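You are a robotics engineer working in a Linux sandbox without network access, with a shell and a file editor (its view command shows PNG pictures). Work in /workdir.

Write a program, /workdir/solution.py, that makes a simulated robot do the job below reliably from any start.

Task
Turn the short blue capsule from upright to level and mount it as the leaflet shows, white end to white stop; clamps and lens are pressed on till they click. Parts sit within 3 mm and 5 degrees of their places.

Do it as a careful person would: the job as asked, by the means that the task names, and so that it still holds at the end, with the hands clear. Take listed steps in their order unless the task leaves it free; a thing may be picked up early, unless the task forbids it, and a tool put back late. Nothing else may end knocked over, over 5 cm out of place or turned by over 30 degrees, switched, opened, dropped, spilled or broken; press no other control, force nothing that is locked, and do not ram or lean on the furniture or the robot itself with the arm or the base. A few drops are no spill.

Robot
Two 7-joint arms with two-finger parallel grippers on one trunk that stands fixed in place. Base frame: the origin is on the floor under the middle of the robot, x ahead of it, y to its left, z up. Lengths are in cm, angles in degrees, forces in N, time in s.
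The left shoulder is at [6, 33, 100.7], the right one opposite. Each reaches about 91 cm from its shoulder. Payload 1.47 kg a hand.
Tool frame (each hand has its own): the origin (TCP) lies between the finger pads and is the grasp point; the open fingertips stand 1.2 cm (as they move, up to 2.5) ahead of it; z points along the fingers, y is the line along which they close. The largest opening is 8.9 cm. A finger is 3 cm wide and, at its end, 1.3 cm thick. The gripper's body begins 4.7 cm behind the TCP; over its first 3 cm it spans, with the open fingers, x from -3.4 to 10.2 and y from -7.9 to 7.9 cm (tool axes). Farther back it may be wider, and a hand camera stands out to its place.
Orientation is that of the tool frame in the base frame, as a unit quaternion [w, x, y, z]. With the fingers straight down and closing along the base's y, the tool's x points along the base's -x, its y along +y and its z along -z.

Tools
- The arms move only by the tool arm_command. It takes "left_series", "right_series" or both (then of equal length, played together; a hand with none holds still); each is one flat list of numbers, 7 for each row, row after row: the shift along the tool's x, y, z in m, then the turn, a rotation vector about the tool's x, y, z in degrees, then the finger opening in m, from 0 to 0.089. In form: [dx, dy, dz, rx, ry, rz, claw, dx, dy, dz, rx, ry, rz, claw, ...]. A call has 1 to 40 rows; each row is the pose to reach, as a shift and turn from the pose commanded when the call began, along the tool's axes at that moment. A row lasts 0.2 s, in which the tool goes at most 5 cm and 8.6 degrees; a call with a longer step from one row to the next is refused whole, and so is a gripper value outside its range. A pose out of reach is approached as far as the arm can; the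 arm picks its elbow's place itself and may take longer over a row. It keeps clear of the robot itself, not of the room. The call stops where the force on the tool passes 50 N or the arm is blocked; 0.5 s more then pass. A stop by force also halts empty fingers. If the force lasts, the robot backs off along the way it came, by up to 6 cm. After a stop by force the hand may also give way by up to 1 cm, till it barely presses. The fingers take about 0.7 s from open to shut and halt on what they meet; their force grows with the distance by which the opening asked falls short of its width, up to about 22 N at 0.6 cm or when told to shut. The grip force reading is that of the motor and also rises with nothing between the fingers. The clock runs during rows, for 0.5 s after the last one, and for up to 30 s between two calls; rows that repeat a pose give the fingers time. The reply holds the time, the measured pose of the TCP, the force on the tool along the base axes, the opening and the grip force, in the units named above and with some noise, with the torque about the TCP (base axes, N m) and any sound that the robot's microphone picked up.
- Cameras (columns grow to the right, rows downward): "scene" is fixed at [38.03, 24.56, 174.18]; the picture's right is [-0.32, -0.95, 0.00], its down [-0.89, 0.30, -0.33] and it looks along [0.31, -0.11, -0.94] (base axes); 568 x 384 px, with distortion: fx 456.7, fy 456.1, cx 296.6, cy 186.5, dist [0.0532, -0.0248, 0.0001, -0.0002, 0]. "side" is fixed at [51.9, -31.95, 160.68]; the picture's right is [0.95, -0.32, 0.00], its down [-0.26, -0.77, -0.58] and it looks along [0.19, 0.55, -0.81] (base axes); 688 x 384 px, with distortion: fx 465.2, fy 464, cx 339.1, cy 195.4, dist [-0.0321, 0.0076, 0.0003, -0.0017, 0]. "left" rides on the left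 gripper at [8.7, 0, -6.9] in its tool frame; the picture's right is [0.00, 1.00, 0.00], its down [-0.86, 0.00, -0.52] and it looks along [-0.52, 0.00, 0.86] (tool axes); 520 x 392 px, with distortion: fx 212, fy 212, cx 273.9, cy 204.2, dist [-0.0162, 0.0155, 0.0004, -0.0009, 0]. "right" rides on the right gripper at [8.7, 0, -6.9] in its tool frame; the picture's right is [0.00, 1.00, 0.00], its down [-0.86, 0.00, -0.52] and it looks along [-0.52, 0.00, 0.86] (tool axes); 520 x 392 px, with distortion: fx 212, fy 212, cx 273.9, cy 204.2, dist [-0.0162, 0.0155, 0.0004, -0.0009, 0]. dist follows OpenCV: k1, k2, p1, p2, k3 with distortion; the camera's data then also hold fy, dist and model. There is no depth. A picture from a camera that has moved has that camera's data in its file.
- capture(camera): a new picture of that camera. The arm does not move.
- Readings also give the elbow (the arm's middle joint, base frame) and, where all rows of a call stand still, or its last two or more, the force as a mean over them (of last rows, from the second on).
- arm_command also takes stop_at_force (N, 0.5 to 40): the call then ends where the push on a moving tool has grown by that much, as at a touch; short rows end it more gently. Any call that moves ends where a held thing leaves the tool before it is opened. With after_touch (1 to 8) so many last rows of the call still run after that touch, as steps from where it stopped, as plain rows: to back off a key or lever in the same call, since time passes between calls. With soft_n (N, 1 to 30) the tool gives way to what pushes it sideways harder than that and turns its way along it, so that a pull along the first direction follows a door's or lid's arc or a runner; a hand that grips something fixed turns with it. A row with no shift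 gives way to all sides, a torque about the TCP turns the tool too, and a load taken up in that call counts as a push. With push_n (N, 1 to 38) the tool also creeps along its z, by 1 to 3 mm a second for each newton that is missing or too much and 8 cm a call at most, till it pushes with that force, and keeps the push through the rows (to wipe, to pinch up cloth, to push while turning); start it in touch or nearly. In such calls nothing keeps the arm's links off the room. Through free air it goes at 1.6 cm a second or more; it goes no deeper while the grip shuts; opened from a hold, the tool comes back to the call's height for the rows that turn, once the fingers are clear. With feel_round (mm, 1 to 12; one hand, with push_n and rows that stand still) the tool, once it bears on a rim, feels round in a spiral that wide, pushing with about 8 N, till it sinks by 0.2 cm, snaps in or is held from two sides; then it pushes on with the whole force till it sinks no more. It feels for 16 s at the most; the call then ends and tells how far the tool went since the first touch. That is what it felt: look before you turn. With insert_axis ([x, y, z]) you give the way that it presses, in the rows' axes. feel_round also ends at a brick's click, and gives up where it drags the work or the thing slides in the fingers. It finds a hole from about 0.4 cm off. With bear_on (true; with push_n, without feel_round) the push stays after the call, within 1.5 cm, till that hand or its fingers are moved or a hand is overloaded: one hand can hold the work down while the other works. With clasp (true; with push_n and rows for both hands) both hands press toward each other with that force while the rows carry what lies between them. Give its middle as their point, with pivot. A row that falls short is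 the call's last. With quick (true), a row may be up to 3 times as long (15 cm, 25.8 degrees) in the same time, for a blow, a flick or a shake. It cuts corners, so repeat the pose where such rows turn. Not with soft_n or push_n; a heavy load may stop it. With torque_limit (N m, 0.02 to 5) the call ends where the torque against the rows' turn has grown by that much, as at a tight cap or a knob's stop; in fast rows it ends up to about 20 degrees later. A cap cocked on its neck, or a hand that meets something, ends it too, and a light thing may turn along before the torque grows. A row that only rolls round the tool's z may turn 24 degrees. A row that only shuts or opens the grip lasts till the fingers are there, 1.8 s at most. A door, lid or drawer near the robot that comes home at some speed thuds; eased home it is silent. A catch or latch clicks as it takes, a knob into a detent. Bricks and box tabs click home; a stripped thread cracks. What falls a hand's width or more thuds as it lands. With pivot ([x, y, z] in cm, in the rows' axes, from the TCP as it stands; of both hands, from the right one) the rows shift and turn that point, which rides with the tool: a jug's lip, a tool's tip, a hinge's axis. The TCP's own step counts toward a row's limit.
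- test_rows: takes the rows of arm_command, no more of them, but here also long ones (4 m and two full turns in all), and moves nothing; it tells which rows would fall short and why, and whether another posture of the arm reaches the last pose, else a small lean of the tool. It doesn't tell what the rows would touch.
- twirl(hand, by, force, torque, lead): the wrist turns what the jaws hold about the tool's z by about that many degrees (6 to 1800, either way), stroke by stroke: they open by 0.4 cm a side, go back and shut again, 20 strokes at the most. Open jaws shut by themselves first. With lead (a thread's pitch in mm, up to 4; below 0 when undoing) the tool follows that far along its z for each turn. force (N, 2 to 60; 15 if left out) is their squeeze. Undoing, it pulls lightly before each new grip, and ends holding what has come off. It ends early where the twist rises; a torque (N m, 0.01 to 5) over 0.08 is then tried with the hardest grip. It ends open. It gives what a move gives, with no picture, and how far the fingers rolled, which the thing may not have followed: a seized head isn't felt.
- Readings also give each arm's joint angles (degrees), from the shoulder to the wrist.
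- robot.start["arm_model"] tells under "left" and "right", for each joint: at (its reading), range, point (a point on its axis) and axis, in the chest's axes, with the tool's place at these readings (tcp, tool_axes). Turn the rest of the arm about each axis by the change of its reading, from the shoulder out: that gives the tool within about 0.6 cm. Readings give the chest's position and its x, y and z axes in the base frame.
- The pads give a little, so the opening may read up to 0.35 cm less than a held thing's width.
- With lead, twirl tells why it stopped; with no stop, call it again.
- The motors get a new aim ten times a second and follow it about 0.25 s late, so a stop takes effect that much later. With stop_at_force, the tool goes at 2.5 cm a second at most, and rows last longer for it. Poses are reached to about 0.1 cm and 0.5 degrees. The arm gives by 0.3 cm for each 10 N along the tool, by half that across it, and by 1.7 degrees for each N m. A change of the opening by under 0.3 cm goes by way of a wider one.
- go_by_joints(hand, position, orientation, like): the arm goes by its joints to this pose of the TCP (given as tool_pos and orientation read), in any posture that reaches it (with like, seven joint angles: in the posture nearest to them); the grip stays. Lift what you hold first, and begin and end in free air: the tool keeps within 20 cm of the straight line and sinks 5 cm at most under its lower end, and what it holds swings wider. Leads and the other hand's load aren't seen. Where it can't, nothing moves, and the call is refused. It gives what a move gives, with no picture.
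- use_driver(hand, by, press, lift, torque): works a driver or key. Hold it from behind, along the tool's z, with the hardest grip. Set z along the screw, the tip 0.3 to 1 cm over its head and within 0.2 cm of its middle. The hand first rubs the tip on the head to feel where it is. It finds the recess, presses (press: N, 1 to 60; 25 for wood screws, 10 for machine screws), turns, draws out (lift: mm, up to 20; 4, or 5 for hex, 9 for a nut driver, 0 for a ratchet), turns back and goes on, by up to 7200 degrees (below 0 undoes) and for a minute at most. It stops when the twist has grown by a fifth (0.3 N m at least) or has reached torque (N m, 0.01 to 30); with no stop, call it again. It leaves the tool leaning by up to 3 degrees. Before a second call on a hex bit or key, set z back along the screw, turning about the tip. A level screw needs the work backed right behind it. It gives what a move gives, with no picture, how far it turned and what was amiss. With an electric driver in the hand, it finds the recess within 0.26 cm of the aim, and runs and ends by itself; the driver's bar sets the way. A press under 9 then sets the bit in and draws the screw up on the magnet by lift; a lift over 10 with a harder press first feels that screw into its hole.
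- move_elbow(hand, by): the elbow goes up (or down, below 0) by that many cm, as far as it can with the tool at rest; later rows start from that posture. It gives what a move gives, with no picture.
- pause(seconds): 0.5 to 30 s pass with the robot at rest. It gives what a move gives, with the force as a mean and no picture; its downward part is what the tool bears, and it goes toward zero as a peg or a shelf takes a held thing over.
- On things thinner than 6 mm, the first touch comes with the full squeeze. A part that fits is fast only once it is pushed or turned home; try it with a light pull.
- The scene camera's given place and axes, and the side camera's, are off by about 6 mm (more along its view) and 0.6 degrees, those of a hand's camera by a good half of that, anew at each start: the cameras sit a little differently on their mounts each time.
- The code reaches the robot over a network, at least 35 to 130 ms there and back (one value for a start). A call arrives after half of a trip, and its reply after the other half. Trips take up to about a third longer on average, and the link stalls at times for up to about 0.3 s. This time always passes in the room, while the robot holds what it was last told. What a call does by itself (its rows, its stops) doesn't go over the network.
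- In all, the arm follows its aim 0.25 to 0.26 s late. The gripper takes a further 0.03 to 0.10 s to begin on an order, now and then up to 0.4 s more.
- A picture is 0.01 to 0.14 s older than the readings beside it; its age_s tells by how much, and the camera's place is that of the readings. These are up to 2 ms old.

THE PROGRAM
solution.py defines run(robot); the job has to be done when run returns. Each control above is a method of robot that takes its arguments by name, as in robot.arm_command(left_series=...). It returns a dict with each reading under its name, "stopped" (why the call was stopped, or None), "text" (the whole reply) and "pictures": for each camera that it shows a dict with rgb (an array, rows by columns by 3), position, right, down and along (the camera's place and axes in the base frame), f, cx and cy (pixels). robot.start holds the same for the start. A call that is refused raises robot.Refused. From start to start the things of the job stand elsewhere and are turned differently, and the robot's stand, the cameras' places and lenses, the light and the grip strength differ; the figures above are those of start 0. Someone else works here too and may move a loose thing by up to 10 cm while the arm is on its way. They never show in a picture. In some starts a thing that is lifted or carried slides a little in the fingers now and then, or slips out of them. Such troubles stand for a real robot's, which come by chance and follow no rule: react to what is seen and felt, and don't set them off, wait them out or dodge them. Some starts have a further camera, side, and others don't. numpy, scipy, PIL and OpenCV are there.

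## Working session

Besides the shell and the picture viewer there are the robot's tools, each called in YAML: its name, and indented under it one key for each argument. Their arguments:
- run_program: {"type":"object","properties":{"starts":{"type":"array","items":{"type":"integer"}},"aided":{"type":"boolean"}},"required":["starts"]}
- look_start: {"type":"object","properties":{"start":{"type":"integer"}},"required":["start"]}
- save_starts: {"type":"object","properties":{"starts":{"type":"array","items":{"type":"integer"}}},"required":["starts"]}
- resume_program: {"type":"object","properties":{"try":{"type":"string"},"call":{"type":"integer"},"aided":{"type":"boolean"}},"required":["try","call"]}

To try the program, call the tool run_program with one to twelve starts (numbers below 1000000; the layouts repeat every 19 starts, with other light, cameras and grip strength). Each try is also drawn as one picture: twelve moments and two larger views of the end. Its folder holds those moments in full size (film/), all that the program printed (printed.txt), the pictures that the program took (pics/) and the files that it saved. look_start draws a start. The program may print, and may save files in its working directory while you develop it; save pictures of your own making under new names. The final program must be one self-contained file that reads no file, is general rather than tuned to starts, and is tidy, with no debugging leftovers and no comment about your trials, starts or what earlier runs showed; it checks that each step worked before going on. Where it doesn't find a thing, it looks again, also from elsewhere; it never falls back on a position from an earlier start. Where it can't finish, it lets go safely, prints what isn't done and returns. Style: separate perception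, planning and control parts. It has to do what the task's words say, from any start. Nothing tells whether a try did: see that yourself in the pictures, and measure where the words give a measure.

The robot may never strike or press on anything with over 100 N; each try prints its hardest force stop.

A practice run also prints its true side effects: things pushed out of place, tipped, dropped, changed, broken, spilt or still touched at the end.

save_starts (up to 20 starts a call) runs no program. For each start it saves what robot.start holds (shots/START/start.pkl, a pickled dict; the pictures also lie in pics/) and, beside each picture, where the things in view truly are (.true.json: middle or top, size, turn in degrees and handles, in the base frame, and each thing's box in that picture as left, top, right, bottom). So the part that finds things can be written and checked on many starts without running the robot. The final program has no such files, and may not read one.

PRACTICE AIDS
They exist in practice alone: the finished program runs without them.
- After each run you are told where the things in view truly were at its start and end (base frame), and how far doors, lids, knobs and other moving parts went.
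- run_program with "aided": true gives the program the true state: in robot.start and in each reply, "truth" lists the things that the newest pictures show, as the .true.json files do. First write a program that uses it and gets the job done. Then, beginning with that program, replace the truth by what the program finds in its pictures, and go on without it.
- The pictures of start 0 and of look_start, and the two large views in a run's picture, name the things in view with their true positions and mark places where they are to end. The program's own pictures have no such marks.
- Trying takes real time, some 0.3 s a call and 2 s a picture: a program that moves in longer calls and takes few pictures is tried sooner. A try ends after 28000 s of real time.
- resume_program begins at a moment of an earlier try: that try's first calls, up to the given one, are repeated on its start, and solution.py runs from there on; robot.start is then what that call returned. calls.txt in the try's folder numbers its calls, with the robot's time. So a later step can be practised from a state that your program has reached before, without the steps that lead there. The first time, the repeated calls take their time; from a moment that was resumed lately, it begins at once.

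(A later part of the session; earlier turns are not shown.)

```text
truly, at the start (base frame, cm): capsule bracket middle [73.0, -11.8, 76.6], turned 27.0 degrees; short blue capsule middle [62.2, -27.2, 82.5], turned -159.0 degrees; black strap clamp middle [68.6, 26.3, 77.5], turned -81.0 degrees; black strap clamp middle [60.9, 17.3, 77.5], turned -55.0 degrees; orange lens middle [68.4, 3.3, 75.1], turned 84.0 degrees
truly, at the end (base frame, cm): capsule bracket middle [72.9, -11.9, 76.6], turned 27.0 degrees; short blue capsule middle [72.9, -12.0, 78.5], turned -153.0 degrees; black strap clamp middle [77.5, 11.6, 77.5], turned 88.0 degrees; black strap clamp middle [68.8, -14.0, 78.4], turned 27.0 degrees; orange lens middle [68.4, 3.3, 75.1], turned 84.0 degrees
.4 74. ] -> left g7 c=0.2 q=[  31   18    5  115  -42   28 -110] at [56.96  0.   74.  ] DOWN 0.8s
== take
   #136 t=245.3 l goj  at [ 64.77  46.44 101.14] e[-0.02  0.11  0.01] F[-0.1 -0.1 -0.3] w8.91 q[-21  23   5  81   9  73  48]  
   #137 t=247.2 l goj  at [77.88 15.57 87.35] e[-0.11  0.04  0.04] F[ 0.5  1.  -0.2] w8.91 q[ 0 60 13 47 19 67 96]  
   #138 t=248.7 l rows1  at [78.12 15.49 87.17] e[ 0.13 -0.04 -0.14] F[-0.01  0.    0.13] w8.91   
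   #139 t=249.9 l rows3  at [78.13 15.51 87.21] e[ 0.14 -0.02 -0.1 ] F[-0.25  0.11  0.11] w8.91   
  look 31 left 0.7s [-0.03  0.34  0.72  0.1   0.01 -0.07]
    detect clamp 0.45 [81.2 10.8 74. ] ERR [ -0.67  -3.73   0.05   0.     0.   -67.  ] tilt180 0.2s
    detect clamp 0.47 [76.8 16.8 74. ] ERR [  5.17   0.88   0.05   0.     0.   -41.5 ] tilt180 0.6s
Trying again: the clamp is no longer where it was.
== overview
   #141 t=253.3 l goj  at [ 64.72  46.72 101.32] e[-0.02  0.01 -0.03] F[ 0.4 -0.1  0. ] w8.91 q[-23  23   7  80  10  74  48]  
   #142 t=255.8 l goj  at [ 34.6   61.4  107.38] e[ 0.13 -0.03  0.07] F[ 0.3  0.  -0.4] w8.91 q[-43 -15  -1 115   0  80   1]  
  look 32 scene 0.0s 
  look 33 side 0.0s 
    detect clamp 0.68 [78.4 12.4 74. ] ERR [ 0.83 -0.87  0.05  0.    0.    9.5 ] tilt180 0.5s
    detect clamp 0.57 [76.4  8.6 74. ] ERR [-3.04  0.99  0.05  0.    0.   -7.  ] tilt180 0.4s
== sweep
ROUTE clamp left g7 c=2.9 q=[  2  64  15  39  17  70 101] at [78.4 12.4 74. ] -> left g7 c=0.2 q=[  31   18    5  115  -42   28 -110] at [56.96  0.   74.  ] DOWN 0.9s
== take
   #145 t=259.8 l goj  at [ 65.06  46.3  101.06] e[ 0.26 -0.03 -0.02] F[0.  0.2 0.1] w8.91 q[-22  24   7  80   8  74  49]  
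   #146 t=261.7 l goj  at [77.93 15.36 87.23] e[-0.06 -0.17 -0.08] F[-0.3 -0.4  0. ] w8.91 q[ 1 61 11 46 21 68 96]  
   #147 t=263.3 l rows1  at [77.97 15.47 87.35] e[-0.02 -0.06  0.04] F[0.06 0.08 0.02] w8.91   
   #148 t=264.5 l rows3  at [77.98 15.61 87.28] e[-0.01  0.08 -0.03] F[-0.07  0.25 -0.03] w8.91   
  look 34 left 0.8s 
    detect clamp 0.46 [80.8 11.  74. ] ERR [ -0.48  -3.32   0.05   0.     0.   -67.  ] tilt180 0.2s
    detect clamp 0.46 [80.8 11.  74. ] ERR [ -0.48  -3.32   0.05   0.     0.   -67.  ] tilt180 0.5s
Trying again: the clamp is no longer where it was.
   #150 t=268.1 l goj  at [ 64.6   46.94 101.37] e[-0.09  0.08 -0.06] F[-0.6 -0.8  0. ] w8.91 q[-22  23   5  81  11  73  48]  
   #151 t=269.9 l goj  at [ 34.45  61.41 107.33] e[-0.02 -0.02  0.02] F[ 0.2 -0.1  0.2] w8.91 q[-43 -15  -2 115   0  80   1]

start 10: the program ran to its end; ended at 370 s after 219 calls; force stops 0; side effects: none; picture: runs/023_start10/film.png
truly, at the start (base frame, cm): capsule bracket middle [67.8, -7.5, 76.6], turned 45.0 degrees; short blue capsule middle [61.2, -23.5, 82.5], turned 178.0 degrees; black strap clamp middle [72.8, 26.7, 77.5], turned -125.0 degrees; black strap clamp middle [62.2, 24.6, 77.5], turned -69.0 degrees; orange lens middle [69.8, 11.4, 75.1], turned -91.0 degrees
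truly, at the end (base frame, cm): capsule bracket middle [67.8, -7.4, 76.6], turned 45.0 degrees; short blue capsule middle [67.9, -7.3, 78.5], turned 45.0 degrees; black strap clamp middle [71.1, -4.1, 78.4], turned 45.0 degrees; black strap clamp middle [64.6, -10.6, 78.4], turned 45.0 degrees; orange lens middle [67.9, -7.3, 81.5], turned -123.0 degrees
0) -> [71.  -4.1 78.4] 0 45.0 tcp dist 6.8
EVENT clamp1 (array([71. , -4.1, 78.4]), 0, 45.0) -> [ 64.5 -10.6  78.4] 0 45.0 tcp dist 7.0
   #212 t=358.3 l rows16 {'stop_at_force': 2.0} at [67.32 -7.13 83.56] e[-0.02 -0.06  0.81] F[ 1.7 -1.5 -1.4] w2.19  stopped in row 10 (left hand): the force on the tool changed by as much as was asked; the commanded pose now l ['heard: snap']
   LOWER = 0.009655743213102141
EVENT clamp1 (array([ 64.5, -10.6,  78.4]), 0, 45.0) -> [71.  -4.1 78.5] 0 45.0 tcp dist 6.9
EVENT clamp1 (array([71. , -4.1, 78.5]), 0, 45.0) -> [ 64.5 -10.6  78.5] 0 45.0 tcp dist 7.1
   #213 t=360.1 l rows6  at [67.24 -7.1  83.66] e[-0.08  0.03 -0.12] F[ 0.13 -0.23 -5.73] w2.19   
EVENT clamp1 (array([ 64.5, -10.6,  78.5]), 0, 45.0) -> [71.1 -4.1 78.4] 0 45.0 tcp dist 6.8
EVENT clamp1 (array([71.1, -4.1, 78.4]), 0, 45.0) -> [ 64.6 -10.6  78.4] 0 45.0 tcp dist 7.2
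   #214 t=361.3 l rows3  at [67.27 -7.12 83.64] e[-0.05  0.01  0.08] F[-1.1 -0.4 -5.3] w2.19   
   HOLDS = True
   PRESS = True
EVENT clamp1 (array([ 64.6, -10.6,  78.4]), 0, 45.0) -> [71.1 -4.1 78.4] 0 45.0 tcp dist 6.8
EVENT clamp1 (array([71.1, -4.1, 78.4]), 0, 45.0) -> [ 64.6 -10.6  78.4] 0 45.0 tcp dist 6.9
   #215 t=363.1 l rows6  at [67.4  -7.01 83.51] e[0.08 0.12 0.17] F[ 0.09 -0.55 -0.39] w2.19   
   SEAT = True
EVENT clamp1 (array([ 64.6, -10.6,  78.4]), 0, 45.0) -> [71.1 -4.1 78.4] 0 45.0 tcp dist 6.7
EVENT clamp1 (array([71.1, -4.1, 78.4]), 0, 45.0) -> [ 64.6 -10.6  78.4] 0 45.0 tcp dist 6.8
   #216 t=364.1 l rows1  at [67.45 -7.   83.32] e[ 0.13  0.13 -0.02] F[ 0.22 -0.11  0.2 ] w4.59   
EVENT clamp1 (array([ 64.6, -10.6,  78.4]), 0, 45.0) -> [71.1 -4.1 78.4] 0 45.0 tcp dist 11.7
EVENT clamp1 (array([71.1, -4.1, 78.4]), 0, 45.0) -> [ 64.6 -10.6  78.4] 0 45.0 tcp dist 12.0
   #217 t=366.5 l rows9  at [66.4  -6.48 89.16] e[-0.04  0.05 -0.09] F[ 0.2 -0.4 -0.1] w4.59   
EVENT clamp1 (array([ 64.6, -10.6,  78.4]), 0, 45.0) -> [71.1 -4.1 78.4] 0 45.0 tcp dist 54.9
EVENT clamp1 (array([71.1, -4.1, 78.4]), 0, 45.0) -> [ 64.6 -10.6  78.4] 0 45.0 tcp dist 49.7
   #218 t=368.1 l goj  at [ 63.85  38.89 102.18] e[-0.08 -0.05  0.13] F[-1.3 -0.2 -0.5] w4.59 q[-7 16  2 89 -1 70 -1]  
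EVENT clamp1 (array([ 64.6, -10.6,  78.4]), 0, 45.0) -> [71.1 -4.1 78.4] 0 45.0 tcp dist 65.7
EVENT clamp1 (array([71.1, -4.1, 78.4]), 0, 45.0) -> [ 64.6 -10.6  78.4] 0 45.0 tcp dist 73.8
   #219 t=369.6 l goj  at [ 34.3   61.47 107.23] e[-0.04  0.   -0.04] F[-1.   0.7 -0.1] w4.59 q[-44 -15  -2 115   0  80   0]

start 11: the program ran to its end; ended at 322 s after 153 calls; force stops 0; side effects: none; picture: runs/023_start11/film.png
truly, at the start (base frame, cm): capsule bracket middle [68.6, 14.5, 76.6], turned -17.0 degrees; short blue capsule middle [73.2, -23.6, 82.5], turned 142.0 degrees; black strap clamp middle [64.8, 32.0, 77.5], turned -103.0 degrees; black strap clamp middle [62.0, 26.7, 77.5], turned -71.0 degrees; orange lens middle [79.1, -0.6, 75.1], turned -2.0 degrees
truly, at the end (base frame, cm): capsule bracket middle [68.6, 14.5, 76.6], turned -17.0 degrees; short blue capsule middle [68.6, 14.7, 79.5], turned -16.0 degrees; black strap clamp middle [64.8, 32.0, 77.5], turned -103.0 degrees; black strap clamp middle [62.0, 26.7, 77.5], turned -71.0 degrees; orange lens middle [79.1, -0.6, 75.1], turned -2.0 degrees
 74. ] ERR [-1.3  1.   0.   0.   0.   0. ] tilt0 0.0s
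    detect lens 0.87 [78.8 -0.8 74. ] ERR [-0.28 -0.23  0.    0.    0.    0.  ] tilt0 0.0s
== sweep
== inspect
   #138 t=291.4 l goj  at [ 53.05  45.07 100.96] e[-0.18 -0.06 -0.06] F[ 0.1 -0.1 -0.1] w0.0 q[-20  -2  11 114 -14  63  66]  
   #139 t=293.6 l goj  at [58.24 13.31 93.97] e[-0.06 -0.07  0.14] F[0.5 0.  0.5] w0.0 q[ 20  11   7 114 -30  47 135]  
   #140 t=294.8 l rows3  at [58.24 13.32 93.96] e[-0.06 -0.06  0.13] F[-0.03 -0.14  0.19] w0.0   
  look 36 left 0.0s 
    detect capsule 0.80 [66.45 15.5  82.5 ] ERR [  -2.29    0.18    3.4  -126.78   -1.11 -126.78] tilt16 0.8s
    refine capsule [66.04 15.36 82.5 ] d [ 0.    0.25 -0.36 -0.  ] 0.35 ERR [  -2.64   -0.07    3.4  -126.82   -1.02 -126.82] tilt16
   #142 t=299.0 l goj  at [60.83 15.53 94.32] e[-0.05  0.01 -0.11] F[ 0.2 -0.2  0.5] w0.0 q[ 17  16   6 104 -22  54  44]  
   #143 t=301.6 l goj  at [62.83 16.95 94.91] e[-0.06 -0.16 -0.05] F[-0.4 -0.3 -0.3] w0.0 q[ 14  20   6  95 -13  60 -47]  
   #144 t=304.2 l goj  at [64.64 18.22 95.61] e[ 0.04  0.11 -0.01] F[-0.5 -0.1  0.1] w0.0 q[  13   25    3   86   -4   67 -138]  
   #145 t=305.5 l rows3  at [64.63 18.2  95.65] e[0.03 0.09 0.03] F[ 0.09  0.13 -0.07] w0.0   
  look 37 left 0.0s 
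    detect capsule 0.83 [66.45 15.   82.5 ] ERR [ -2.15  -0.3    3.4  -35.95  84.69  35.95] tilt16 0.8s
    refine capsule [66.09 15.07 82.5 ] d [ 0.    0.24 -0.28  0.  ] 0.30 ERR [ -2.52  -0.33   3.4  -36.01  84.68  36.01] tilt16
   #147 t=309.6 l goj  at [64.59 18.18 95.72] e[-0.04  0.03  0.15] F[ 0.6 -0.3  0.2] w0.0 q[ 15  25   0  86  -1  67 -46]  
   #148 t=312.2 l goj  at [64.6  18.19 95.69] e[-0.03 -0.05  0.11] F[ 0.2 -0.1  0.4] w0.0 q[14 25  0 86  0 67 46]  
   #149 t=314.9 l goj  at [64.7  18.26 95.61] e[ 0.05 -0.06 -0.01] F[-0.4 -0.2 -0.3] w0.0 q[ 16  25  -4  86   4  67 138]  
   #150 t=316.1 l rows3  at [64.71 18.27 95.62] e[ 0.06 -0.05  0.  ] F[-0.36 -0.07  0.06] w0.0   
  look 38 left 0.0s 
    detect capsule 0.85 [71.35 12.58 76.22] ERR [ 3.23 -1.28 -2.88  0.    0.   -5.  ] tilt16 0.7s
    refine capsule [71.65 12.44 76.22] d [ 0.33 -0.02  0.   -2.44] 0.18 ERR [ 3.56 -1.33 -2.88  0.    0.   -7.44] tilt16
Trying again: the capsule does not show from close by.
   #152 t=319.3 l goj  at [ 55.08  46.51 103.24] e[-0.1   0.    0.03] F[0.3 0.1 0.2] w0.0 q[-10   5  -7 100   3  73  68]  
   #153 t=321.5 l goj  at [ 34.43  61.39 107.38] e[-0.04  0.    0.03] F[ 0.   0.8 -0.7] w0.0 q[-43 -15  -1 115   0  80   0]

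start 12: the program ran to its end; ended at 314 s after 172 calls; force stops 0; side effects: none; picture: runs/023_start12/film.png
truly, at the start (base frame, cm): capsule bracket middle [72.7, -16.3, 76.6], turned -49.0 degrees; short blue capsule middle [55.6, -24.0, 82.5], turned 157.0 degrees; black strap clamp middle [61.9, 22.6, 77.5], turned -71.0 degrees; black strap clamp middle [55.5, -2.5, 77.5], turned -52.0 degrees; orange lens middle [63.3, 1.2, 75.1], turned -49.0 degrees
truly, at the end (base frame, cm): capsule bracket middle [72.7, -16.3, 76.6], turned -49.0 degrees; short blue capsule middle [59.8, -24.7, 76.3], turned 170.0 degrees; black strap clamp middle [61.9, 22.6, 77.5], turned -71.0 degrees; black strap clamp middle [55.5, -2.5, 77.5], turned -52.0 degrees; orange lens middle [63.3, 1.2, 75.1], turned -49.0 degrees
 -14  72  82]  
   #157 t=290.8 r goj  at [ 56.45 -25.94 106.11] e[ 0.   -0.04  0.07] F[ 0.5 -0.1 -0.6] w8.87 q[ 21   0  -4 106 -21  69 124]  
   #158 t=292.0 r rows3  at [ 56.45 -25.96 106.11] e[ 0.   -0.06  0.07] F[0.01 0.01 0.32] w8.87   
  look 41 right 0.0s 
    detect capsule 0.93 [ 56.65 -27.1   82.5 ] ERR [  6.2   -2.91   3.09  -0.   132.71 121.61] tilt141 0.5s
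== inspect
   #160 t=294.1 r goj  at [ 52.78 -26.72 101.56] e[ 0.06  0.04 -0.08] F[ 0.3 -0.4  0.8] w8.87 q[ 11 -11  -4 125   2  53 127]  
   #161 t=295.3 r goj  at [ 49.75 -31.03  98.8 ] e[-0.1  -0.02 -0.06] F[ 0.1  0.  -0.3] w8.87 q[ -2 -21  -1 143  26  37 128]  
   #162 t=296.4 r rows3  at [ 49.76 -31.03  98.8 ] e[-0.09 -0.02 -0.06] F[-0.13  0.19 -0.12] w8.87   
  look 42 right 0.0s 
    detect capsule 0.44 [ 57.55 -28.4   82.5 ] ERR [   6.2    -4.03    1.97 -147.5     0.     -0.  ] tilt141 0.6s
    detect capsule 0.47 [ 62.85 -26.65  82.5 ] ERR [   6.2    -1.39   -2.94 -146.      0.     -0.  ] tilt141 0.7s
   #164 t=299.2 r goj  at [ 51.09 -32.75  98.87] e[-0.12 -0.09  0.01] F[-0.2  0.   1.4] w8.87 q[ -6 -15  -2 135  31  47 106]  
   #165 t=300.4 r rows3  at [ 51.1  -32.7   98.88] e[-0.11 -0.04  0.02] F[-0.24  0.13  0.1 ] w8.87   
  look 43 right 0.0s 
    detect capsule 0.42 [ 55.6 -27.4  82.5] ERR [   6.2    -3.39    4.07 -146.      0.     -0.  ] tilt141 0.5s
    detect capsule 0.42 [ 55.6 -27.4  82.5] ERR [   6.2    -3.39    4.07 -146.      0.     -0.  ] tilt141 0.9s
   #167 t=305.0 r goj  at [ 49.45 -27.53  97.17] e[ 0.01  0.02 -0.05] F[ 0.3 -0.3 -0.5] w8.87 q[  9 -15  -2 135   0  47   0]  
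   #168 t=307.8 r goj  at [ 49.91 -22.19  98.86] e[0.   0.05 0.  ] F[ 0.4  0.6 -0.4] w8.87 q[  21  -15    1  135  -31   47 -106]  
   #169 t=309.0 r rows3  at [ 49.91 -22.19  98.86] e[0.   0.05 0.  ] F[-0.18 -0.08 -0.03] w8.87   
  look 44 right 0.0s 
    detect capsule 0.55 [ 58.35 -24.45  82.5 ] ERR [   6.2    -0.01    1.87 -132.5     0.     -0.  ] tilt141 0.5s
    detect capsule 0.57 [ 58.35 -24.15  82.5 ] ERR [  6.2    0.29   1.92 106.     0.     0.  ] tilt141 0.6s
    refine capsule [ 58.4  -24.13  82.5 ] d [ 0.   -0.06 -0.01 -0.  ] 0.12 ERR [  6.2    0.32   1.87 104.7    0.     0.  ] tilt141
Trying again: the capsule does not show from close by.
   #171 t=312.2 r goj  at [ 46.96 -46.4  102.78] e[ 0.   -0.05  0.09] F[ 0.5 -0.3  0.6] w8.87 q[-11 -15   0 125 -16  64 -53]  
   #172 t=314.2 r goj  at [ 34.29 -61.54 107.46] e[-0.06 -0.13  0.13] F[0.3 0.7 0.7] w8.87 q[-43 -15  -2 115   0  80   1]

start 13: the program ran to its end; ended at 315 s after 181 calls; force stops 0; side effects: none; picture: runs/023_start13/film.png
truly, at the start (base frame, cm): capsule bracket middle [63.0, -9.2, 76.6], turned -107.0 degrees; short blue capsule middle [66.1, -32.4, 82.5], turned 158.0 degrees; black strap clamp middle [73.5, 20.0, 77.5], turned -129.0 degrees; black strap clamp middle [59.0, 13.3, 77.5], turned -72.0 degrees; orange lens middle [81.3, 18.8, 75.1], turned -56.0 degrees
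truly, at the end (base frame, cm): capsule bracket middle [62.8, -9.2, 76.6], turned -106.0 degrees; short blue capsule middle [62.8, -9.3, 78.5], turned -106.0 degrees; black strap clamp middle [61.5, -13.6, 78.4], turned 74.0 degrees; black strap clamp middle [64.1, -4.8, 78.4], turned 73.0 degrees; orange lens middle [62.8, -9.3, 81.5], turned -156.0 degrees
 0.01 -0.02] F[-0.16  0.07  0.01] w2.21   
EVENT clamp1 (array([64.1, -4.8, 78.4]), 0, 73.0) -> [ 61.5 -13.6  78.4] 0 74.0 tcp dist 6.0
   #170 t=302.0 l rows16 {'stop_at_force': 2.0} at [62.75 -7.8  83.36] e[-0.05  0.01  0.67] F[-1.1 -0.2 -0.4] w2.21  stopped in row 11 (left hand): the force on the tool changed by as much as was asked; the commanded pose now l ['heard: snap']
   LOWER = -0.12589288321700565
EVENT clamp1 (array([64.1, -4.8, 78.4]), 0, 73.0) -> [ 61.5 -13.6  78.4] 0 74.0 tcp dist 6.0
EVENT clamp1 (array([ 61.5, -13.6,  78.4]), 0, 74.0) -> [64.1 -4.8 78.4] 0 73.0 tcp dist 7.7
   #171 t=303.8 l rows6  at [62.77 -7.85 83.41] e[ 0.02 -0.05 -0.17] F[ 0.28  0.14 -4.18] w2.21   
EVENT clamp1 (array([64.1, -4.8, 78.4]), 0, 73.0) -> [ 61.5 -13.6  78.4] 0 74.0 tcp dist 6.1
EVENT clamp1 (array([ 61.5, -13.6,  78.4]), 0, 74.0) -> [64.1 -4.8 78.4] 0 73.0 tcp dist 7.7
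   #172 t=305.1 l rows3  at [62.68 -7.93 83.46] e[-0.07 -0.13  0.1 ] F[-1.   0.2 -2. ] w2.21   
   HOLDS = True
   PRESS = True
EVENT clamp1 (array([64.1, -4.8, 78.4]), 0, 73.0) -> [ 61.5 -13.6  78.4] 0 74.0 tcp dist 6.1
EVENT clamp1 (array([ 61.5, -13.6,  78.4]), 0, 74.0) -> [64.1 -4.8 78.4] 0 73.0 tcp dist 7.7
   #173 t=307.0 l rows6  at [62.88 -7.95 83.48] e[ 0.13 -0.15  0.2 ] F[-0.83  0.19 -0.94] w2.21   
   SEAT = True
EVENT clamp1 (array([64.1, -4.8, 78.4]), 0, 73.0) -> [ 61.5 -13.6  78.4] 0 74.0 tcp dist 6.1
EVENT clamp1 (array([ 61.5, -13.6,  78.4]), 0, 74.0) -> [64.1 -4.8 78.4] 0 73.0 tcp dist 7.7
   #174 t=308.1 l rows1  at [62.88 -7.95 83.48] e[ 0.13 -0.15  0.2 ] F[-0.09 -0.07 -0.16] w4.56   
EVENT clamp1 (array([64.1, -4.8, 78.4]), 0, 73.0) -> [ 61.5 -13.6  78.4] 0 74.0 tcp dist 10.6
EVENT clamp1 (array([ 61.5, -13.6,  78.4]), 0, 74.0) -> [64.1 -4.8 78.4] 0 73.0 tcp dist 13.2
   #175 t=310.6 l rows9  at [62.6  -5.7  88.88] e[ 0.   -0.13  0.03] F[ 0.1 -0.4 -0.5] w4.56   
EVENT clamp1 (array([64.1, -4.8, 78.4]), 0, 73.0) -> [ 61.5 -13.6  78.4] 0 74.0 tcp dist 47.2
EVENT clamp1 (array([ 61.5, -13.6,  78.4]), 0, 74.0) -> [64.1 -4.8 78.4] 0 73.0 tcp dist 55.0
   #176 t=312.8 l goj  at [ 61.78  36.7  100.71] e[ 0.01 -0.01 -0.03] F[ 0.   0.5 -0.2] w4.56 q[-5 12 -3 98 13 66 54]  
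EVENT clamp1 (array([64.1, -4.8, 78.4]), 0, 73.0) -> [ 61.5 -13.6  78.4] 0 74.0 tcp dist 70.0
EVENT clamp1 (array([ 61.5, -13.6,  78.4]), 0, 74.0) -> [64.1 -4.8 78.4] 0 73.0 tcp dist 62.0
   #177 t=314.7 l goj  at [ 34.36  61.53 107.29] e[-0.09  0.07 -0.05] F[0.2 0.  0.7] w4.56 q[-42 -15  -3 115  -1  80   1]
```

```bash
cd /workdir/dev; ls -la; wc -l p*.py appendix.py lib.py; cat build.sh mk.sh
```

```text
total 272
drwxr-xr-x 3 agent agent  4096 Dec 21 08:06 .
drwxr-xr-x 7 agent agent  4096 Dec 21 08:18 ..
-rw-r--r-- 1 agent agent  4857 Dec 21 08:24 appendix.py
-rw-r--r-- 1 agent agent  1405 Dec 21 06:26 armmodel.txt
-rw-r--r-- 1 agent agent  2614 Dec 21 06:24 base.py
-rw-r--r-- 1 agent agent  1445 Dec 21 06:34 br.pkl
-rwxr-xr-x 1 agent agent   311 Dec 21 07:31 build.sh
-rw-r--r-- 1 agent agent  1173 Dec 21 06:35 ca.pkl
-rw-r--r-- 1 agent agent  8535 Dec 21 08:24 e.py
-rw-r--r-- 1 agent agent   739 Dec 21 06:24 e1.py
-rw-r--r-- 1 agent agent  1327 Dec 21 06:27 e2.py
-rw-r--r-- 1 agent agent  1307 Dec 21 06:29 e3.py
-rw-r--r-- 1 agent agent  1124 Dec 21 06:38 e4.py
-rw-r--r-- 1 agent agent  1088 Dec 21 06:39 e5.py
-rw-r--r-- 1 agent agent  1030 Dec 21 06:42 e6.py
-rw-r--r-- 1 agent agent  1222 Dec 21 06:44 e7.py
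-rw-r--r-- 1 agent agent   414 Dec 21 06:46 e8.py
-rw-r--r-- 1 agent agent  1119 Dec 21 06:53 e9.py
-rw-r--r-- 1 agent agent   311 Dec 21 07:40 ed.py
-rw-r--r-- 1 agent agent  1647 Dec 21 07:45 ev.py
-rw-r--r-- 1 agent agent  1621 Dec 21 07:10 fit_cap.py
-rw-r--r-- 1 agent agent  3098 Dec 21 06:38 fit_fingers.py
-rw-r--r-- 1 agent agent   574 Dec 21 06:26 k0.py
-rw-r--r-- 1 agent agent  3811 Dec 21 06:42 kin0.py
-rw-r--r-- 1 agent agent  3265 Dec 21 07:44 lib.py
-rwxr-xr-x 1 agent agent   102 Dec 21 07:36 mk.sh
-rw-r--r-- 1 agent agent   599 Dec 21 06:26 mont.py
-rw-r--r-- 1 agent agent  9591 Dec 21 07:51 o1.txt
-rw-r--r-- 1 agent agent  8469 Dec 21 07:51 o2.txt
drwxr-xr-x 2 agent agent  4096 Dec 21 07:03 old
-rw-r--r-- 1 agent agent  3235 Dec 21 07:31 p00_head.py
-rw-r--r-- 1 agent agent  6090 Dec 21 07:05 p10_solid.py
-rw-r--r-- 1 agent agent  9246 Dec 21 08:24 p15_parts.py
-rw-r--r-- 1 agent agent 14523 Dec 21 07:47 p20_view.py
-rw-r--r-- 1 agent agent  8151 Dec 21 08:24 p30_scene.py
-rw-r--r-- 1 agent agent  5335 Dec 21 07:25 p40_arm.py
-rw-r--r-- 1 agent agent 15787 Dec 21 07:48 p45_plan.py
-rw-r--r-- 1 agent agent  3996 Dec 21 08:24 p50_rig.py
-rw-r--r-- 1 agent agent 15621 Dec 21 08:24 p55_skills.py
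-rw-r--r-- 1 agent agent  2820 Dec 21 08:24 p60_job.py
-rw-r--r-- 1 agent agent  4060 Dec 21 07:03 sfit.py
-rw-r--r-- 1 agent agent   223 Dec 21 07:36 sh.py
-rw-r--r-- 1 agent agent  3007 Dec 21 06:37 shp.py
-rw-r--r-- 1 agent agent   545 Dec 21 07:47 t.py
-rw-r--r-- 1 agent agent  2440 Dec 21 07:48 tplan.py
-rw-r--r-- 1 agent agent   433 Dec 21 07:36 x1.py
-rw-r--r-- 1 agent agent  1177 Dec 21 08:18 x2.py
  116 p00_head.py
  117 p10_solid.py
  192 p15_parts.py
  268 p20_view.py
  158 p30_scene.py
   99 p40_arm.py
  293 p45_plan.py
   86 p50_rig.py
  344 p55_skills.py
   73 p60_job.py
   73 appendix.py
   57 lib.py
 1876 total
#!/bin/bash
cd /workdir/dev
python - "$1" <<'P'
import glob,sys
s="\n\n\n".join(open(f).read().strip("\n") for f in sorted(glob.glob('p[0-9][0-9]_*.py')))+"\n"
if sys.argv[1]!='final': s+=open('appendix.py').read()
open('../solution.py','w').write(s); compile(s,'s','exec'); print(len(s.split('\n')),'lines')
P
#!/bin/bash
# build with a test tail
cd /workdir/dev; ./build.sh >/dev/null; cat $1 >> ../solution.py
```

```bash
cd /workdir/dev; cat p00_head.py p10_solid.py p15_parts.py
```

```text
"""Lay the capsule in its bracket, press both clamps on, then the lens.

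Lengths are in cm, angles in degrees, forces in N. A pose is a 4 x 4 matrix.
The parts of this file: geometry, models, perception, planning, control, the job.
"""
import collections
import functools
import itertools
from dataclasses import dataclass, field, replace

import cv2
import numpy as np
from scipy import ndimage
from scipy.spatial import ConvexHull
from scipy.spatial.transform import Rotation

HANDS = ("right", "left")
BENCH = 74.0                                # height of the bench top
WORK_AREA = ((46.0, 96.0), (-62.0, 62.0))   # where loose parts are looked for
WIDE_OPEN = 8.9


def other_hand(hand):
    return HANDS[1 - HANDS.index(hand)]


class Trouble(Exception):
    """A step did not work out; the job may try it again."""


class Moved(Trouble):
    """A thing stands elsewhere than a step was planned for."""


# ======================================================================
# Geometry
# ======================================================================

def pose(position=(0, 0, 0), axes=None):
    result = np.eye(4)
    result[:3, 3] = position
    if axes is not None:
        result[:3, :3] = axes
    return result


def shift(x=0.0, y=0.0, z=0.0):
    return pose((x, y, z))


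def rotations(axis, radians):
    """Rotation matrices about the named axis, for an array of angles."""
    k = "xyz".index(axis)
    i, j = (k + 1) % 3, (k + 2) % 3
    result = np.zeros(np.shape(radians) + (3, 3))
    result[..., k, k] = 1
    result[..., i, i] = result[..., j, j] = np.cos(radians)
    result[..., j, i] = np.sin(radians)
    result[..., i, j] = -result[..., j, i]
    return result


def turn(axis, degrees):
    return pose(axes=rotations(axis, np.radians(degrees)))


def inverse(p):
    return pose(-p[:3, :3].T @ p[:3, 3], p[:3, :3].T)


def apply(p, points):
    return np.asarray(points) @ p[:3, :3].T + p[:3, 3]


def from_twist(twist):
    """The pose of six numbers: a shift, then a rotation vector in degrees."""
    return pose(twist[:3], Rotation.from_rotvec(twist[3:], degrees=True).as_matrix())


def to_twist(p):
    return np.r_[p[:3, 3], Rotation.from_matrix(p[:3, :3]).as_rotvec(degrees=True)]


def gap(a, b):
    """Distance and angle between two poses."""
    twist = to_twist(inverse(a) @ b)
    return np.linalg.norm(twist[:3]), np.linalg.norm(twist[3:])


def near(a, b, distance, angle):
    return all(np.less(gap(a, b), (distance, angle)))


def unit(vectors):
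    return vectors / np.maximum(np.linalg.norm(vectors, axis=-1, keepdims=True), 1e-9)


def ramp(values, low, high):
    return np.clip((values - low) / (high - low), 0, 1)


def grid(*axes):
    return np.array(list(itertools.product(*axes)), float)


def prism(axis, span, profile):
    """The corners of a profile drawn out over span along the axis with that index."""
    return np.array([np.insert(np.array(p, float), axis, end) for end in span for p in profile])


def lathe(profile, sides=24):
    """The corners of a body turned about z; the profile lists (radius, z)."""
    angles = np.arange(sides) * 2 * np.pi / sides
    return np.array([(r * np.cos(a), r * np.sin(a), z) for r, z in profile for a in angles])


# ======================================================================
# Models: solids and shapes
# ======================================================================

PLAIN, DARK, BLUE, ORANGE = LOOKS = range(4)


class Solid:
    """A convex body of one colour."""

    def __init__(self, corners, look=PLAIN, smooth=False):
        self.corners, self.look, self.smooth = np.asarray(corners, float), look, smooth
        self.hull = ConvexHull(self.corners)
        planes = np.unique(self.hull.equations.round(4), axis=0)
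        self.normals, self.offsets = planes[:, :3], -planes[:, 3]
        self.centre = (self.corners.min(0) + self.corners.max(0)) / 2
        self.half_size = self.corners.max(0) - self.centre
        self.radius = np.linalg.norm(self.corners - self.centre, axis=1).max()

    def moved(self, p):
        return Solid(apply(p, self.corners), self.look, self.smooth)

    def edges(self):
        """For each edge: its ends, the normals of its faces, whether it is sharp, the look."""
        normals = self.hull.equations[:, :3]
        for face, others in enumerate(self.hull.neighbors):
            for k, other in enumerate(others):
                bend = normals[face] @ normals[other]
                if other > face and bend < 0.99995:
                    a, b = self.corners[np.delete(self.hull.simplices[face], k)]
                    sharp = bend < 0.8 and not self.smooth
                    yield a, b, normals[face], normals[other], sharp, self.look

    def surface(self, spacing):
        """Points spread evenly over the surface, with their normals."""
        faces = self.corners[self.hull.simplices]
        areas = np.linalg.norm(np.cross(*(faces[:, 1:] - faces[:, :1]).swapaxes(0, 1)), axis=1) / 2
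        count = max(40, int(areas.sum() / spacing ** 2))
        picks = np.searchsorted(np.cumsum(areas), (np.arange(count) + 0.5) / count * areas.sum())
        mix = np.random.default_rng(0).dirichlet((1, 1, 1), count)
        return np.einsum("nk,nkj->nj", mix, faces[picks]), self.hull.equations[picks, :3]

    def hides(self, points, eye, margin):
        """Which points lie behind this solid, grown by margin, as seen from eye."""
        rays = eye - points
        along = np.clip(((self.centre - points) * rays).sum(1) / (rays ** 2).sum(1), 0, 1)
        miss = np.linalg.norm(points + along[:, None] * rays - self.centre, axis=1)
        close = np.flatnonzero(miss < self.radius + margin)
        rate = rays[close] @ self.normals.T
        rate[np.abs(rate) < 1e-9] = 1e-9
        reach = (self.offsets + margin - points[close] @ self.normals.T) / rate
        enter = np.where(rate < 0, reach, 0.0).max(1, initial=0.0)
        leave = np.where(rate > 0, reach, 1.0).min(1, initial=1.0)
        hidden = np.zeros(len(points), bool)
        hidden[close] = leave > enter
        return hidden


class Shape:
    """A thing made of solids, with points sampled along its edges and over its faces.

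    The anchor is a point well inside its main colour; grain is the size of its details.
    """

    def __init__(self, solids, look=DARK, anchor=(0, 0, 0), grain=0.6):
        self.solids, self.look, self.anchor, self.grain = solids, look, np.array(anchor), grain
        self.corners = np.concatenate([solid.corners for solid in solids])
        edges = [edge for solid in solids for edge in solid.edges()]
        counts = [max(1, int(np.linalg.norm(b - a) / grain * 3)) for a, b, *_ in edges]
        part = np.concatenate([(np.arange(n) + 0.5) / n for n in counts])[:, None]
        a, b, self.n1, self.n2, self.sharp, self.edge_looks = (
            np.repeat(np.array(column), counts, axis=0) for column in zip(*edges))
        self.points, self.tangents = a + part * (b - a), unit(b - a)
        faces = [solid.surface(grain) for solid in solids]
        self.skin, self.skin_normals = (np.concatenate(column) for column in zip(*faces))
        self.skin_looks = np.repeat([s.look for s in solids], [len(f[0]) for f in faces])
        self.probes = functools.lru_cache(maxsize=None)(self.probes_from)

    def hides(self, points, eye, margin):
        return np.any([solid.hides(points, eye, margin) for solid in self.solids], axis=0)

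    def behind(self, points, eye, margin=0.0):
        """Which lines of sight through these points meet the shape, before or after them."""
        return self.hides(eye + (points - eye) * 4, eye, margin)

    def edges_from(self, eye):
        """Indices of the edge points that show from eye, and which of them are outline."""
        rays = unit(eye - self.points)
        facing1, facing2 = (self.n1 * rays).sum(1), (self.n2 * rays).sum(1)
        outline = facing1 * facing2 < 0
        shown = np.flatnonzero(outline | self.sharp & (np.minimum(facing1, facing2) > 0.15))
        shown = shown[~self.hides(self.points[shown], eye, -0.02)]
        return shown, outline[shown]

    def outward(self, indices, eye):
        """Directions across both these edges and the line of sight, away from their solids."""
        across = unit(np.cross(self.tangents[indices], eye - self.points[indices]))
        side = (across * (self.n1[indices] + self.n2[indices])).sum(1, keepdims=True)
        return np.where(side < 0, -across, across)

    def probes_from(self, eye):
        """Groups of (look, points) to test a picture at; look None is the surroundings."""
        eye = np.array(eye)
        shown = (self.skin_normals * unit(eye - self.skin)).sum(1) > 0.25
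        shown[shown] = ~self.hides(self.skin[shown], eye, -0.02)
        groups = [(look, self.skin[shown & (self.skin_looks == look)]) for look in LOOKS]
        edges, outline = self.edges_from(eye)
        around = self.points[edges[outline]] + self.outward(edges[outline], eye) * self.grain
        groups.append((None, around[~self.behind(around, eye, self.grain * 0.6)]))
        return [(look, points[::len(points) // 100 + 1]) for look, points in groups
                if len(points) > 3]


def mirrored(corners, look, xs=(1,), ys=(1,)):
    return [Solid(corners * (x, y, 1), look) for x in xs for y in ys]


# ======================================================================
# Models: the things of the job and the hand
# ======================================================================

BOTH = (1, -1)
DOWN = turn("y", 180)       # fingers straight down, closing along y
CAMERA = pose((8.72, 0, -6.88)) @ turn("y", -31.16) @ turn("z", 90)     # in the tool frame


def bracket_solids():
    """Origin under the middle of the plate; x points to the white stop."""
    top = 0.8
    stop = prism(1, (-1.6, 1.6), [(8.6, top), (9.4, top), (9.4, 5.2), (8.88, 5.2), (8.6, 4.77)])
    cheek = prism(0, (3.8, 5.4), [(2.84, top), (3.44, top), (3.44, 4.08), (3.22, 4.4),
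                                  (3.06, 4.4), (2.84, 4.08)])
    lug = prism(1, (3.0, 4.2), [(0.85, top), (1.23, top), (1.23, 2.45), (1.1, 2.45), (0.85, 2.15)])
    solids = [Solid(stop), Solid(stop * (-1, 1, 1), DARK),
              Solid(grid((-10.44, 10.44), (-5.45, 5.45), (top - 0.03, top)))]
    solids += mirrored(grid((3.8, 5.4), (-2.84, 2.84), (top, 1.85)), DARK, BOTH)
    solids += mirrored(cheek, DARK, BOTH, BOTH)
    for side in BOTH:
        solids += mirrored(lug * (side, 1, 1) + (4.6, 0, 0), DARK, BOTH, BOTH)
    return solids


def capsule_solids():
    """Origin in the middle of the body; x points to the white end, z along the stud."""
    angles = np.arange(32) * np.pi / 16
    circle = np.c_[np.cos(angles), np.sin(angles)]
    section = np.sign(circle) * np.abs(circle) ** 0.75 * (2.77, 2.22)
    rings = [(5.9, 1, 1), (6.9, 0.98, 0.97), (7.3, 0.955, 0.915), (7.9, 0.86, 0.81),
             (8.3, 0.73, 0.7), (8.48, 0.48, 0.36)]     # x, and how much y and z shrink there

    def piece(rings, look):
        return Solid([(x, *(p * scale)) for x, *scale in rings for p in section], look, True)

    return [piece(rings[:2], PLAIN), piece(rings[1:], BLUE),
            piece([(-x, *scale) for x, *scale in rings] + rings[:1], BLUE),
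            Solid(lathe([(1.18, 2.1), (1.18, 2.34)]), DARK),
            Solid(lathe([(0.53, 2.34), (0.53, 2.89), (0.35, 3.02)], 16), ORANGE, smooth=True)]


def clamp_solids():
    """Origin between the feet; y runs from leg to leg, z up to the grip block."""
    thick = (-0.8, 0.8)
    shoulder = prism(0, thick, [(3.52, 3.7), (3.92, 3.7), (3.92, 4.87), (3.43, 5.7),
                                (2.62, 5.98), (2.1, 5.98), (2.1, 5.46)])
    return (mirrored(grid((-0.78, 0.78), (-1.39, 1.39), (5.98, 7.08)), DARK)
            + mirrored(grid(thick, (-2.1, 2.1), (5.46, 5.98)), DARK)
            + mirrored(grid(thick, (3.52, 3.92), (0, 3.7)), DARK, ys=BOTH)
            + mirrored(shoulder, DARK, ys=BOTH))


def lens_solids():
    """Origin in the middle of the open end; z points to the dome."""
    profile = [(1.1, 0), (1.1, 1.42), (1.0, 1.8), (0.7, 2.08), (0.35, 2.2)]
    return [Solid(lathe(profile, 32), ORANGE, smooth=True)]


def leaflet_solids():
    """Origin in the middle of the lower edge; z runs up the sheet, y through it to the back."""
    return [Solid(grid((-21, 21), (0, 0.3), (0, 30.5)))]


def fingertip(opening):
    """How far the fingertips stand ahead of the TCP; they swing on links 5.5 cm long."""
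    return np.sqrt(5.5 ** 2 - (opening / 2 - 0.9) ** 2) - 3.0


@functools.lru_cache(maxsize=None)
def finger_shape(opening):
    """The two fingers in the tool frame, as the hand's camera sees them."""
    y, z = opening / 2, fingertip(opening) + 0.07
    pad = prism(1, (y, y + 0.2), [(side * x, z - back) for side in BOTH
                                  for x, back in ((1.46, 3.9), (1.46, 0.25), (1.3, 0.09))])
    plate = grid((-1.42, 1.42), (y + 0.2, y + 0.84), (z - 3.9, z))
    rib = grid((-0.77, 0.77), (y + 0.84, y + 1.42), (z - 4.6, z - 1.08))
    return Shape([s for corners in (pad, plate, rib) for s in mirrored(corners, DARK, ys=BOTH)])


@functools.lru_cache(maxsize=None)
def palm_shape(opening):
    """The links and the body behind the fingers, as far as they hide things from the camera."""
    y, z = opening / 2, fingertip(opening)
    links = prism(0, (-1.7, 1.7), [(y, z - 3.4), (y + 1.5, z - 3.1), (y + 3.8, z - 6.4),
                                   (y + 3.8, -8), (max(y - 1.2, 0.1), -8)])
    body = Solid(grid((-3.6, 3.6), (-6, 6), (-9, -4.7)), DARK)
    return Shape(mirrored(links, DARK, ys=BOTH) + [body], grain=5)


@functools.lru_cache(maxsize=None)
def hand_balls(opening):
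    """The hand as balls (x, y, z, radius) in the tool frame: the fingers, and all the rest."""
    y, z = opening / 2, fingertip(opening)
    fingers = grid((-1.2, -0.4, 0.4, 1.2), (y + 0.3, y + 0.6), z - 0.3 - 0.8 * np.arange(5), [0.4])
    ribs = grid((-0.4, 0.4), [y + 1.0], z - 1.5 - 0.9 * np.arange(3), [0.55])
    links = [(0, y + 1.3, z - 5.2, 1.9), (0, y + 2.0, z - 7.2, 2.1), (0, 2.6, -8.7, 4.1),
             (0, 2.6, -12, 4.3), (-4, 1, -10, 2.8)]
    camera = [(9.2, 0, -7.8, 2.8), (6, 0, -10, 2)]
    wrist = [(0, 0, -z, 5.3) for z in (16, 20, 24, 27)]
    fingers = np.r_[fingers, ribs]
    return (np.r_[fingers, fingers * (1, -1, 1, 1)],
            np.r_[links, np.multiply(links, (1, -1, 1, 1)), camera, wrist])


@dataclass(eq=False)
class Grasp:
    tool: np.ndarray    # the tool's pose in the frame of the part
    width: float        # of the part between the pads
    opening: float      # on the way in and out
    cost: float


@dataclass(eq=False)
class Kind:
    """What is known about one kind of thing."""
    name: str
    shape: Shape
    stands: list                                    # how it rests on the bench as laid out
    yaws: range                                     # the turns about the vertical to look for
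    falls: list = field(default_factory=list)       # how else it can come to rest
    symmetries: list = field(default_factory=lambda: [np.eye(4)])
    grasps: list = field(default_factory=list)
    seats: list = field(default_factory=list)       # in the frame of the bracket
    hover: float = 0.0                              # it is free of its seat from this height on
    entry: float = 0.0                              # and in its guides below this one
    touch: float = 4.0                              # the force to feel for the seat with
    clicks: bool = False
    white_end: bool = False                         # its first solid marks one end


def capsule_grasps():
    for lean, x, flip in itertools.product(range(-40, 61, 10), (0, 0.8, -0.8), (180, 0)):
        camera_low = lean if flip else -lean
        if camera_low <= 10:
            depth = 0.5 + min(abs(lean), 30) / 55
            tool = shift(x) @ turn("y", lean) @ DOWN @ turn("z", flip) @ shift(z=-depth)
            cost = (lean / 40) ** 2 + abs(x) / 2 + max(camera_low, 0) / 20
            yield Grasp(tool, 5.6, WIDE_OPEN, cost)


def clamp_grasps():
    for lean in (0, 10, -10, 20):
        height = 6.1 + 0.8 * np.tan(np.radians(abs(lean)))
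        tool = shift(z=height) @ turn("y", -lean) @ DOWN @ shift(z=-fingertip(2.8))
        yield Grasp(tool, 2.8, 5.2, (lean / 20) ** 2)
    for lean in (0, 15, -15, 30, 45):
        tool = shift(z=4.2) @ turn("y", -lean) @ DOWN @ shift(z=1.3 - fingertip(7.8))
        yield Grasp(tool, 7.8, WIDE_OPEN, 2.5 + (lean / 40) ** 2)


def lens_grasps():
    for lean in (0, 10, -10, 20, 30, 40):
        aside = lean / 45
        height = 0.45 + (1.5 - abs(aside)) * np.sin(np.radians(abs(lean)))
        tool = shift(z=height) @ turn("y", -lean) @ DOWN @ shift(aside, 0, -fingertip(2.2))
        yield Grasp(tool, 2.2, 4.6, (lean / 25) ** 2)


def spins(step):
    return [turn("z", angle) for angle in range(0, 360, step)]


LEAFLET = Kind("leaflet", Shape(leaflet_solids(), grain=3), [turn("x", -30)], range(-132, -46, 3))
BRACKET = Kind("bracket", Shape(bracket_solids(), DARK, (4.6, 0, 1.8)), [np.eye(4)],
               range(0, 360, 8), white_end=True)
CAPSULE = Kind("capsule", Shape(capsule_solids(), BLUE, (-4, 0, 0)),
               [shift(z=8.5) @ turn("y", -90)], range(0, 360, 12), falls=[shift(z=2.22)],
               grasps=list(capsule_grasps()), seats=[shift(z=4.08)], hover=4.0, entry=0.6, white_end=True)
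CLAMP = Kind("clamp", Shape(clamp_solids(), DARK, (0, 0, 6.4), 0.5), [np.eye(4)],
             range(0, 180, 9), symmetries=spins(180), grasps=list(clamp_grasps()),
             seats=[shift(4.6, 0, 0.85), shift(-4.6, 0, 0.85)], hover=4.3, entry=0.8, clicks=True)
LENS = Kind("lens", Shape(lens_solids(), ORANGE, (0, 0, 1.1), 0.5), [np.eye(4)],
            range(1), symmetries=spins(20), grasps=list(lens_grasps()),
            seats=[shift(z=6.42)], hover=1.4, entry=0.3, touch=2.0, clicks=True)


@dataclass(eq=False)
class Thing:
    kind: Kind
    pose: np.ndarray = None     # in the base frame; None while it is held or its place unknown
    seen_close: bool = False    # whether a hand's camera gave that pose
    seat: np.ndarray = None     # where it sits on the bracket, once it does

    def nearest(self, p):
        """Of the poses in which the thing looks the same, the one that is turned most like p."""
        if self.kind is LENS:
            x, y = self.pose[:3, :2].T @ p[:3, 0]
            return self.pose @ turn("z", np.degrees(np.arctan2(y, x)))
        return min((self.pose @ s for s in self.kind.symmetries), key=lambda q: gap(q, p)[1])
```

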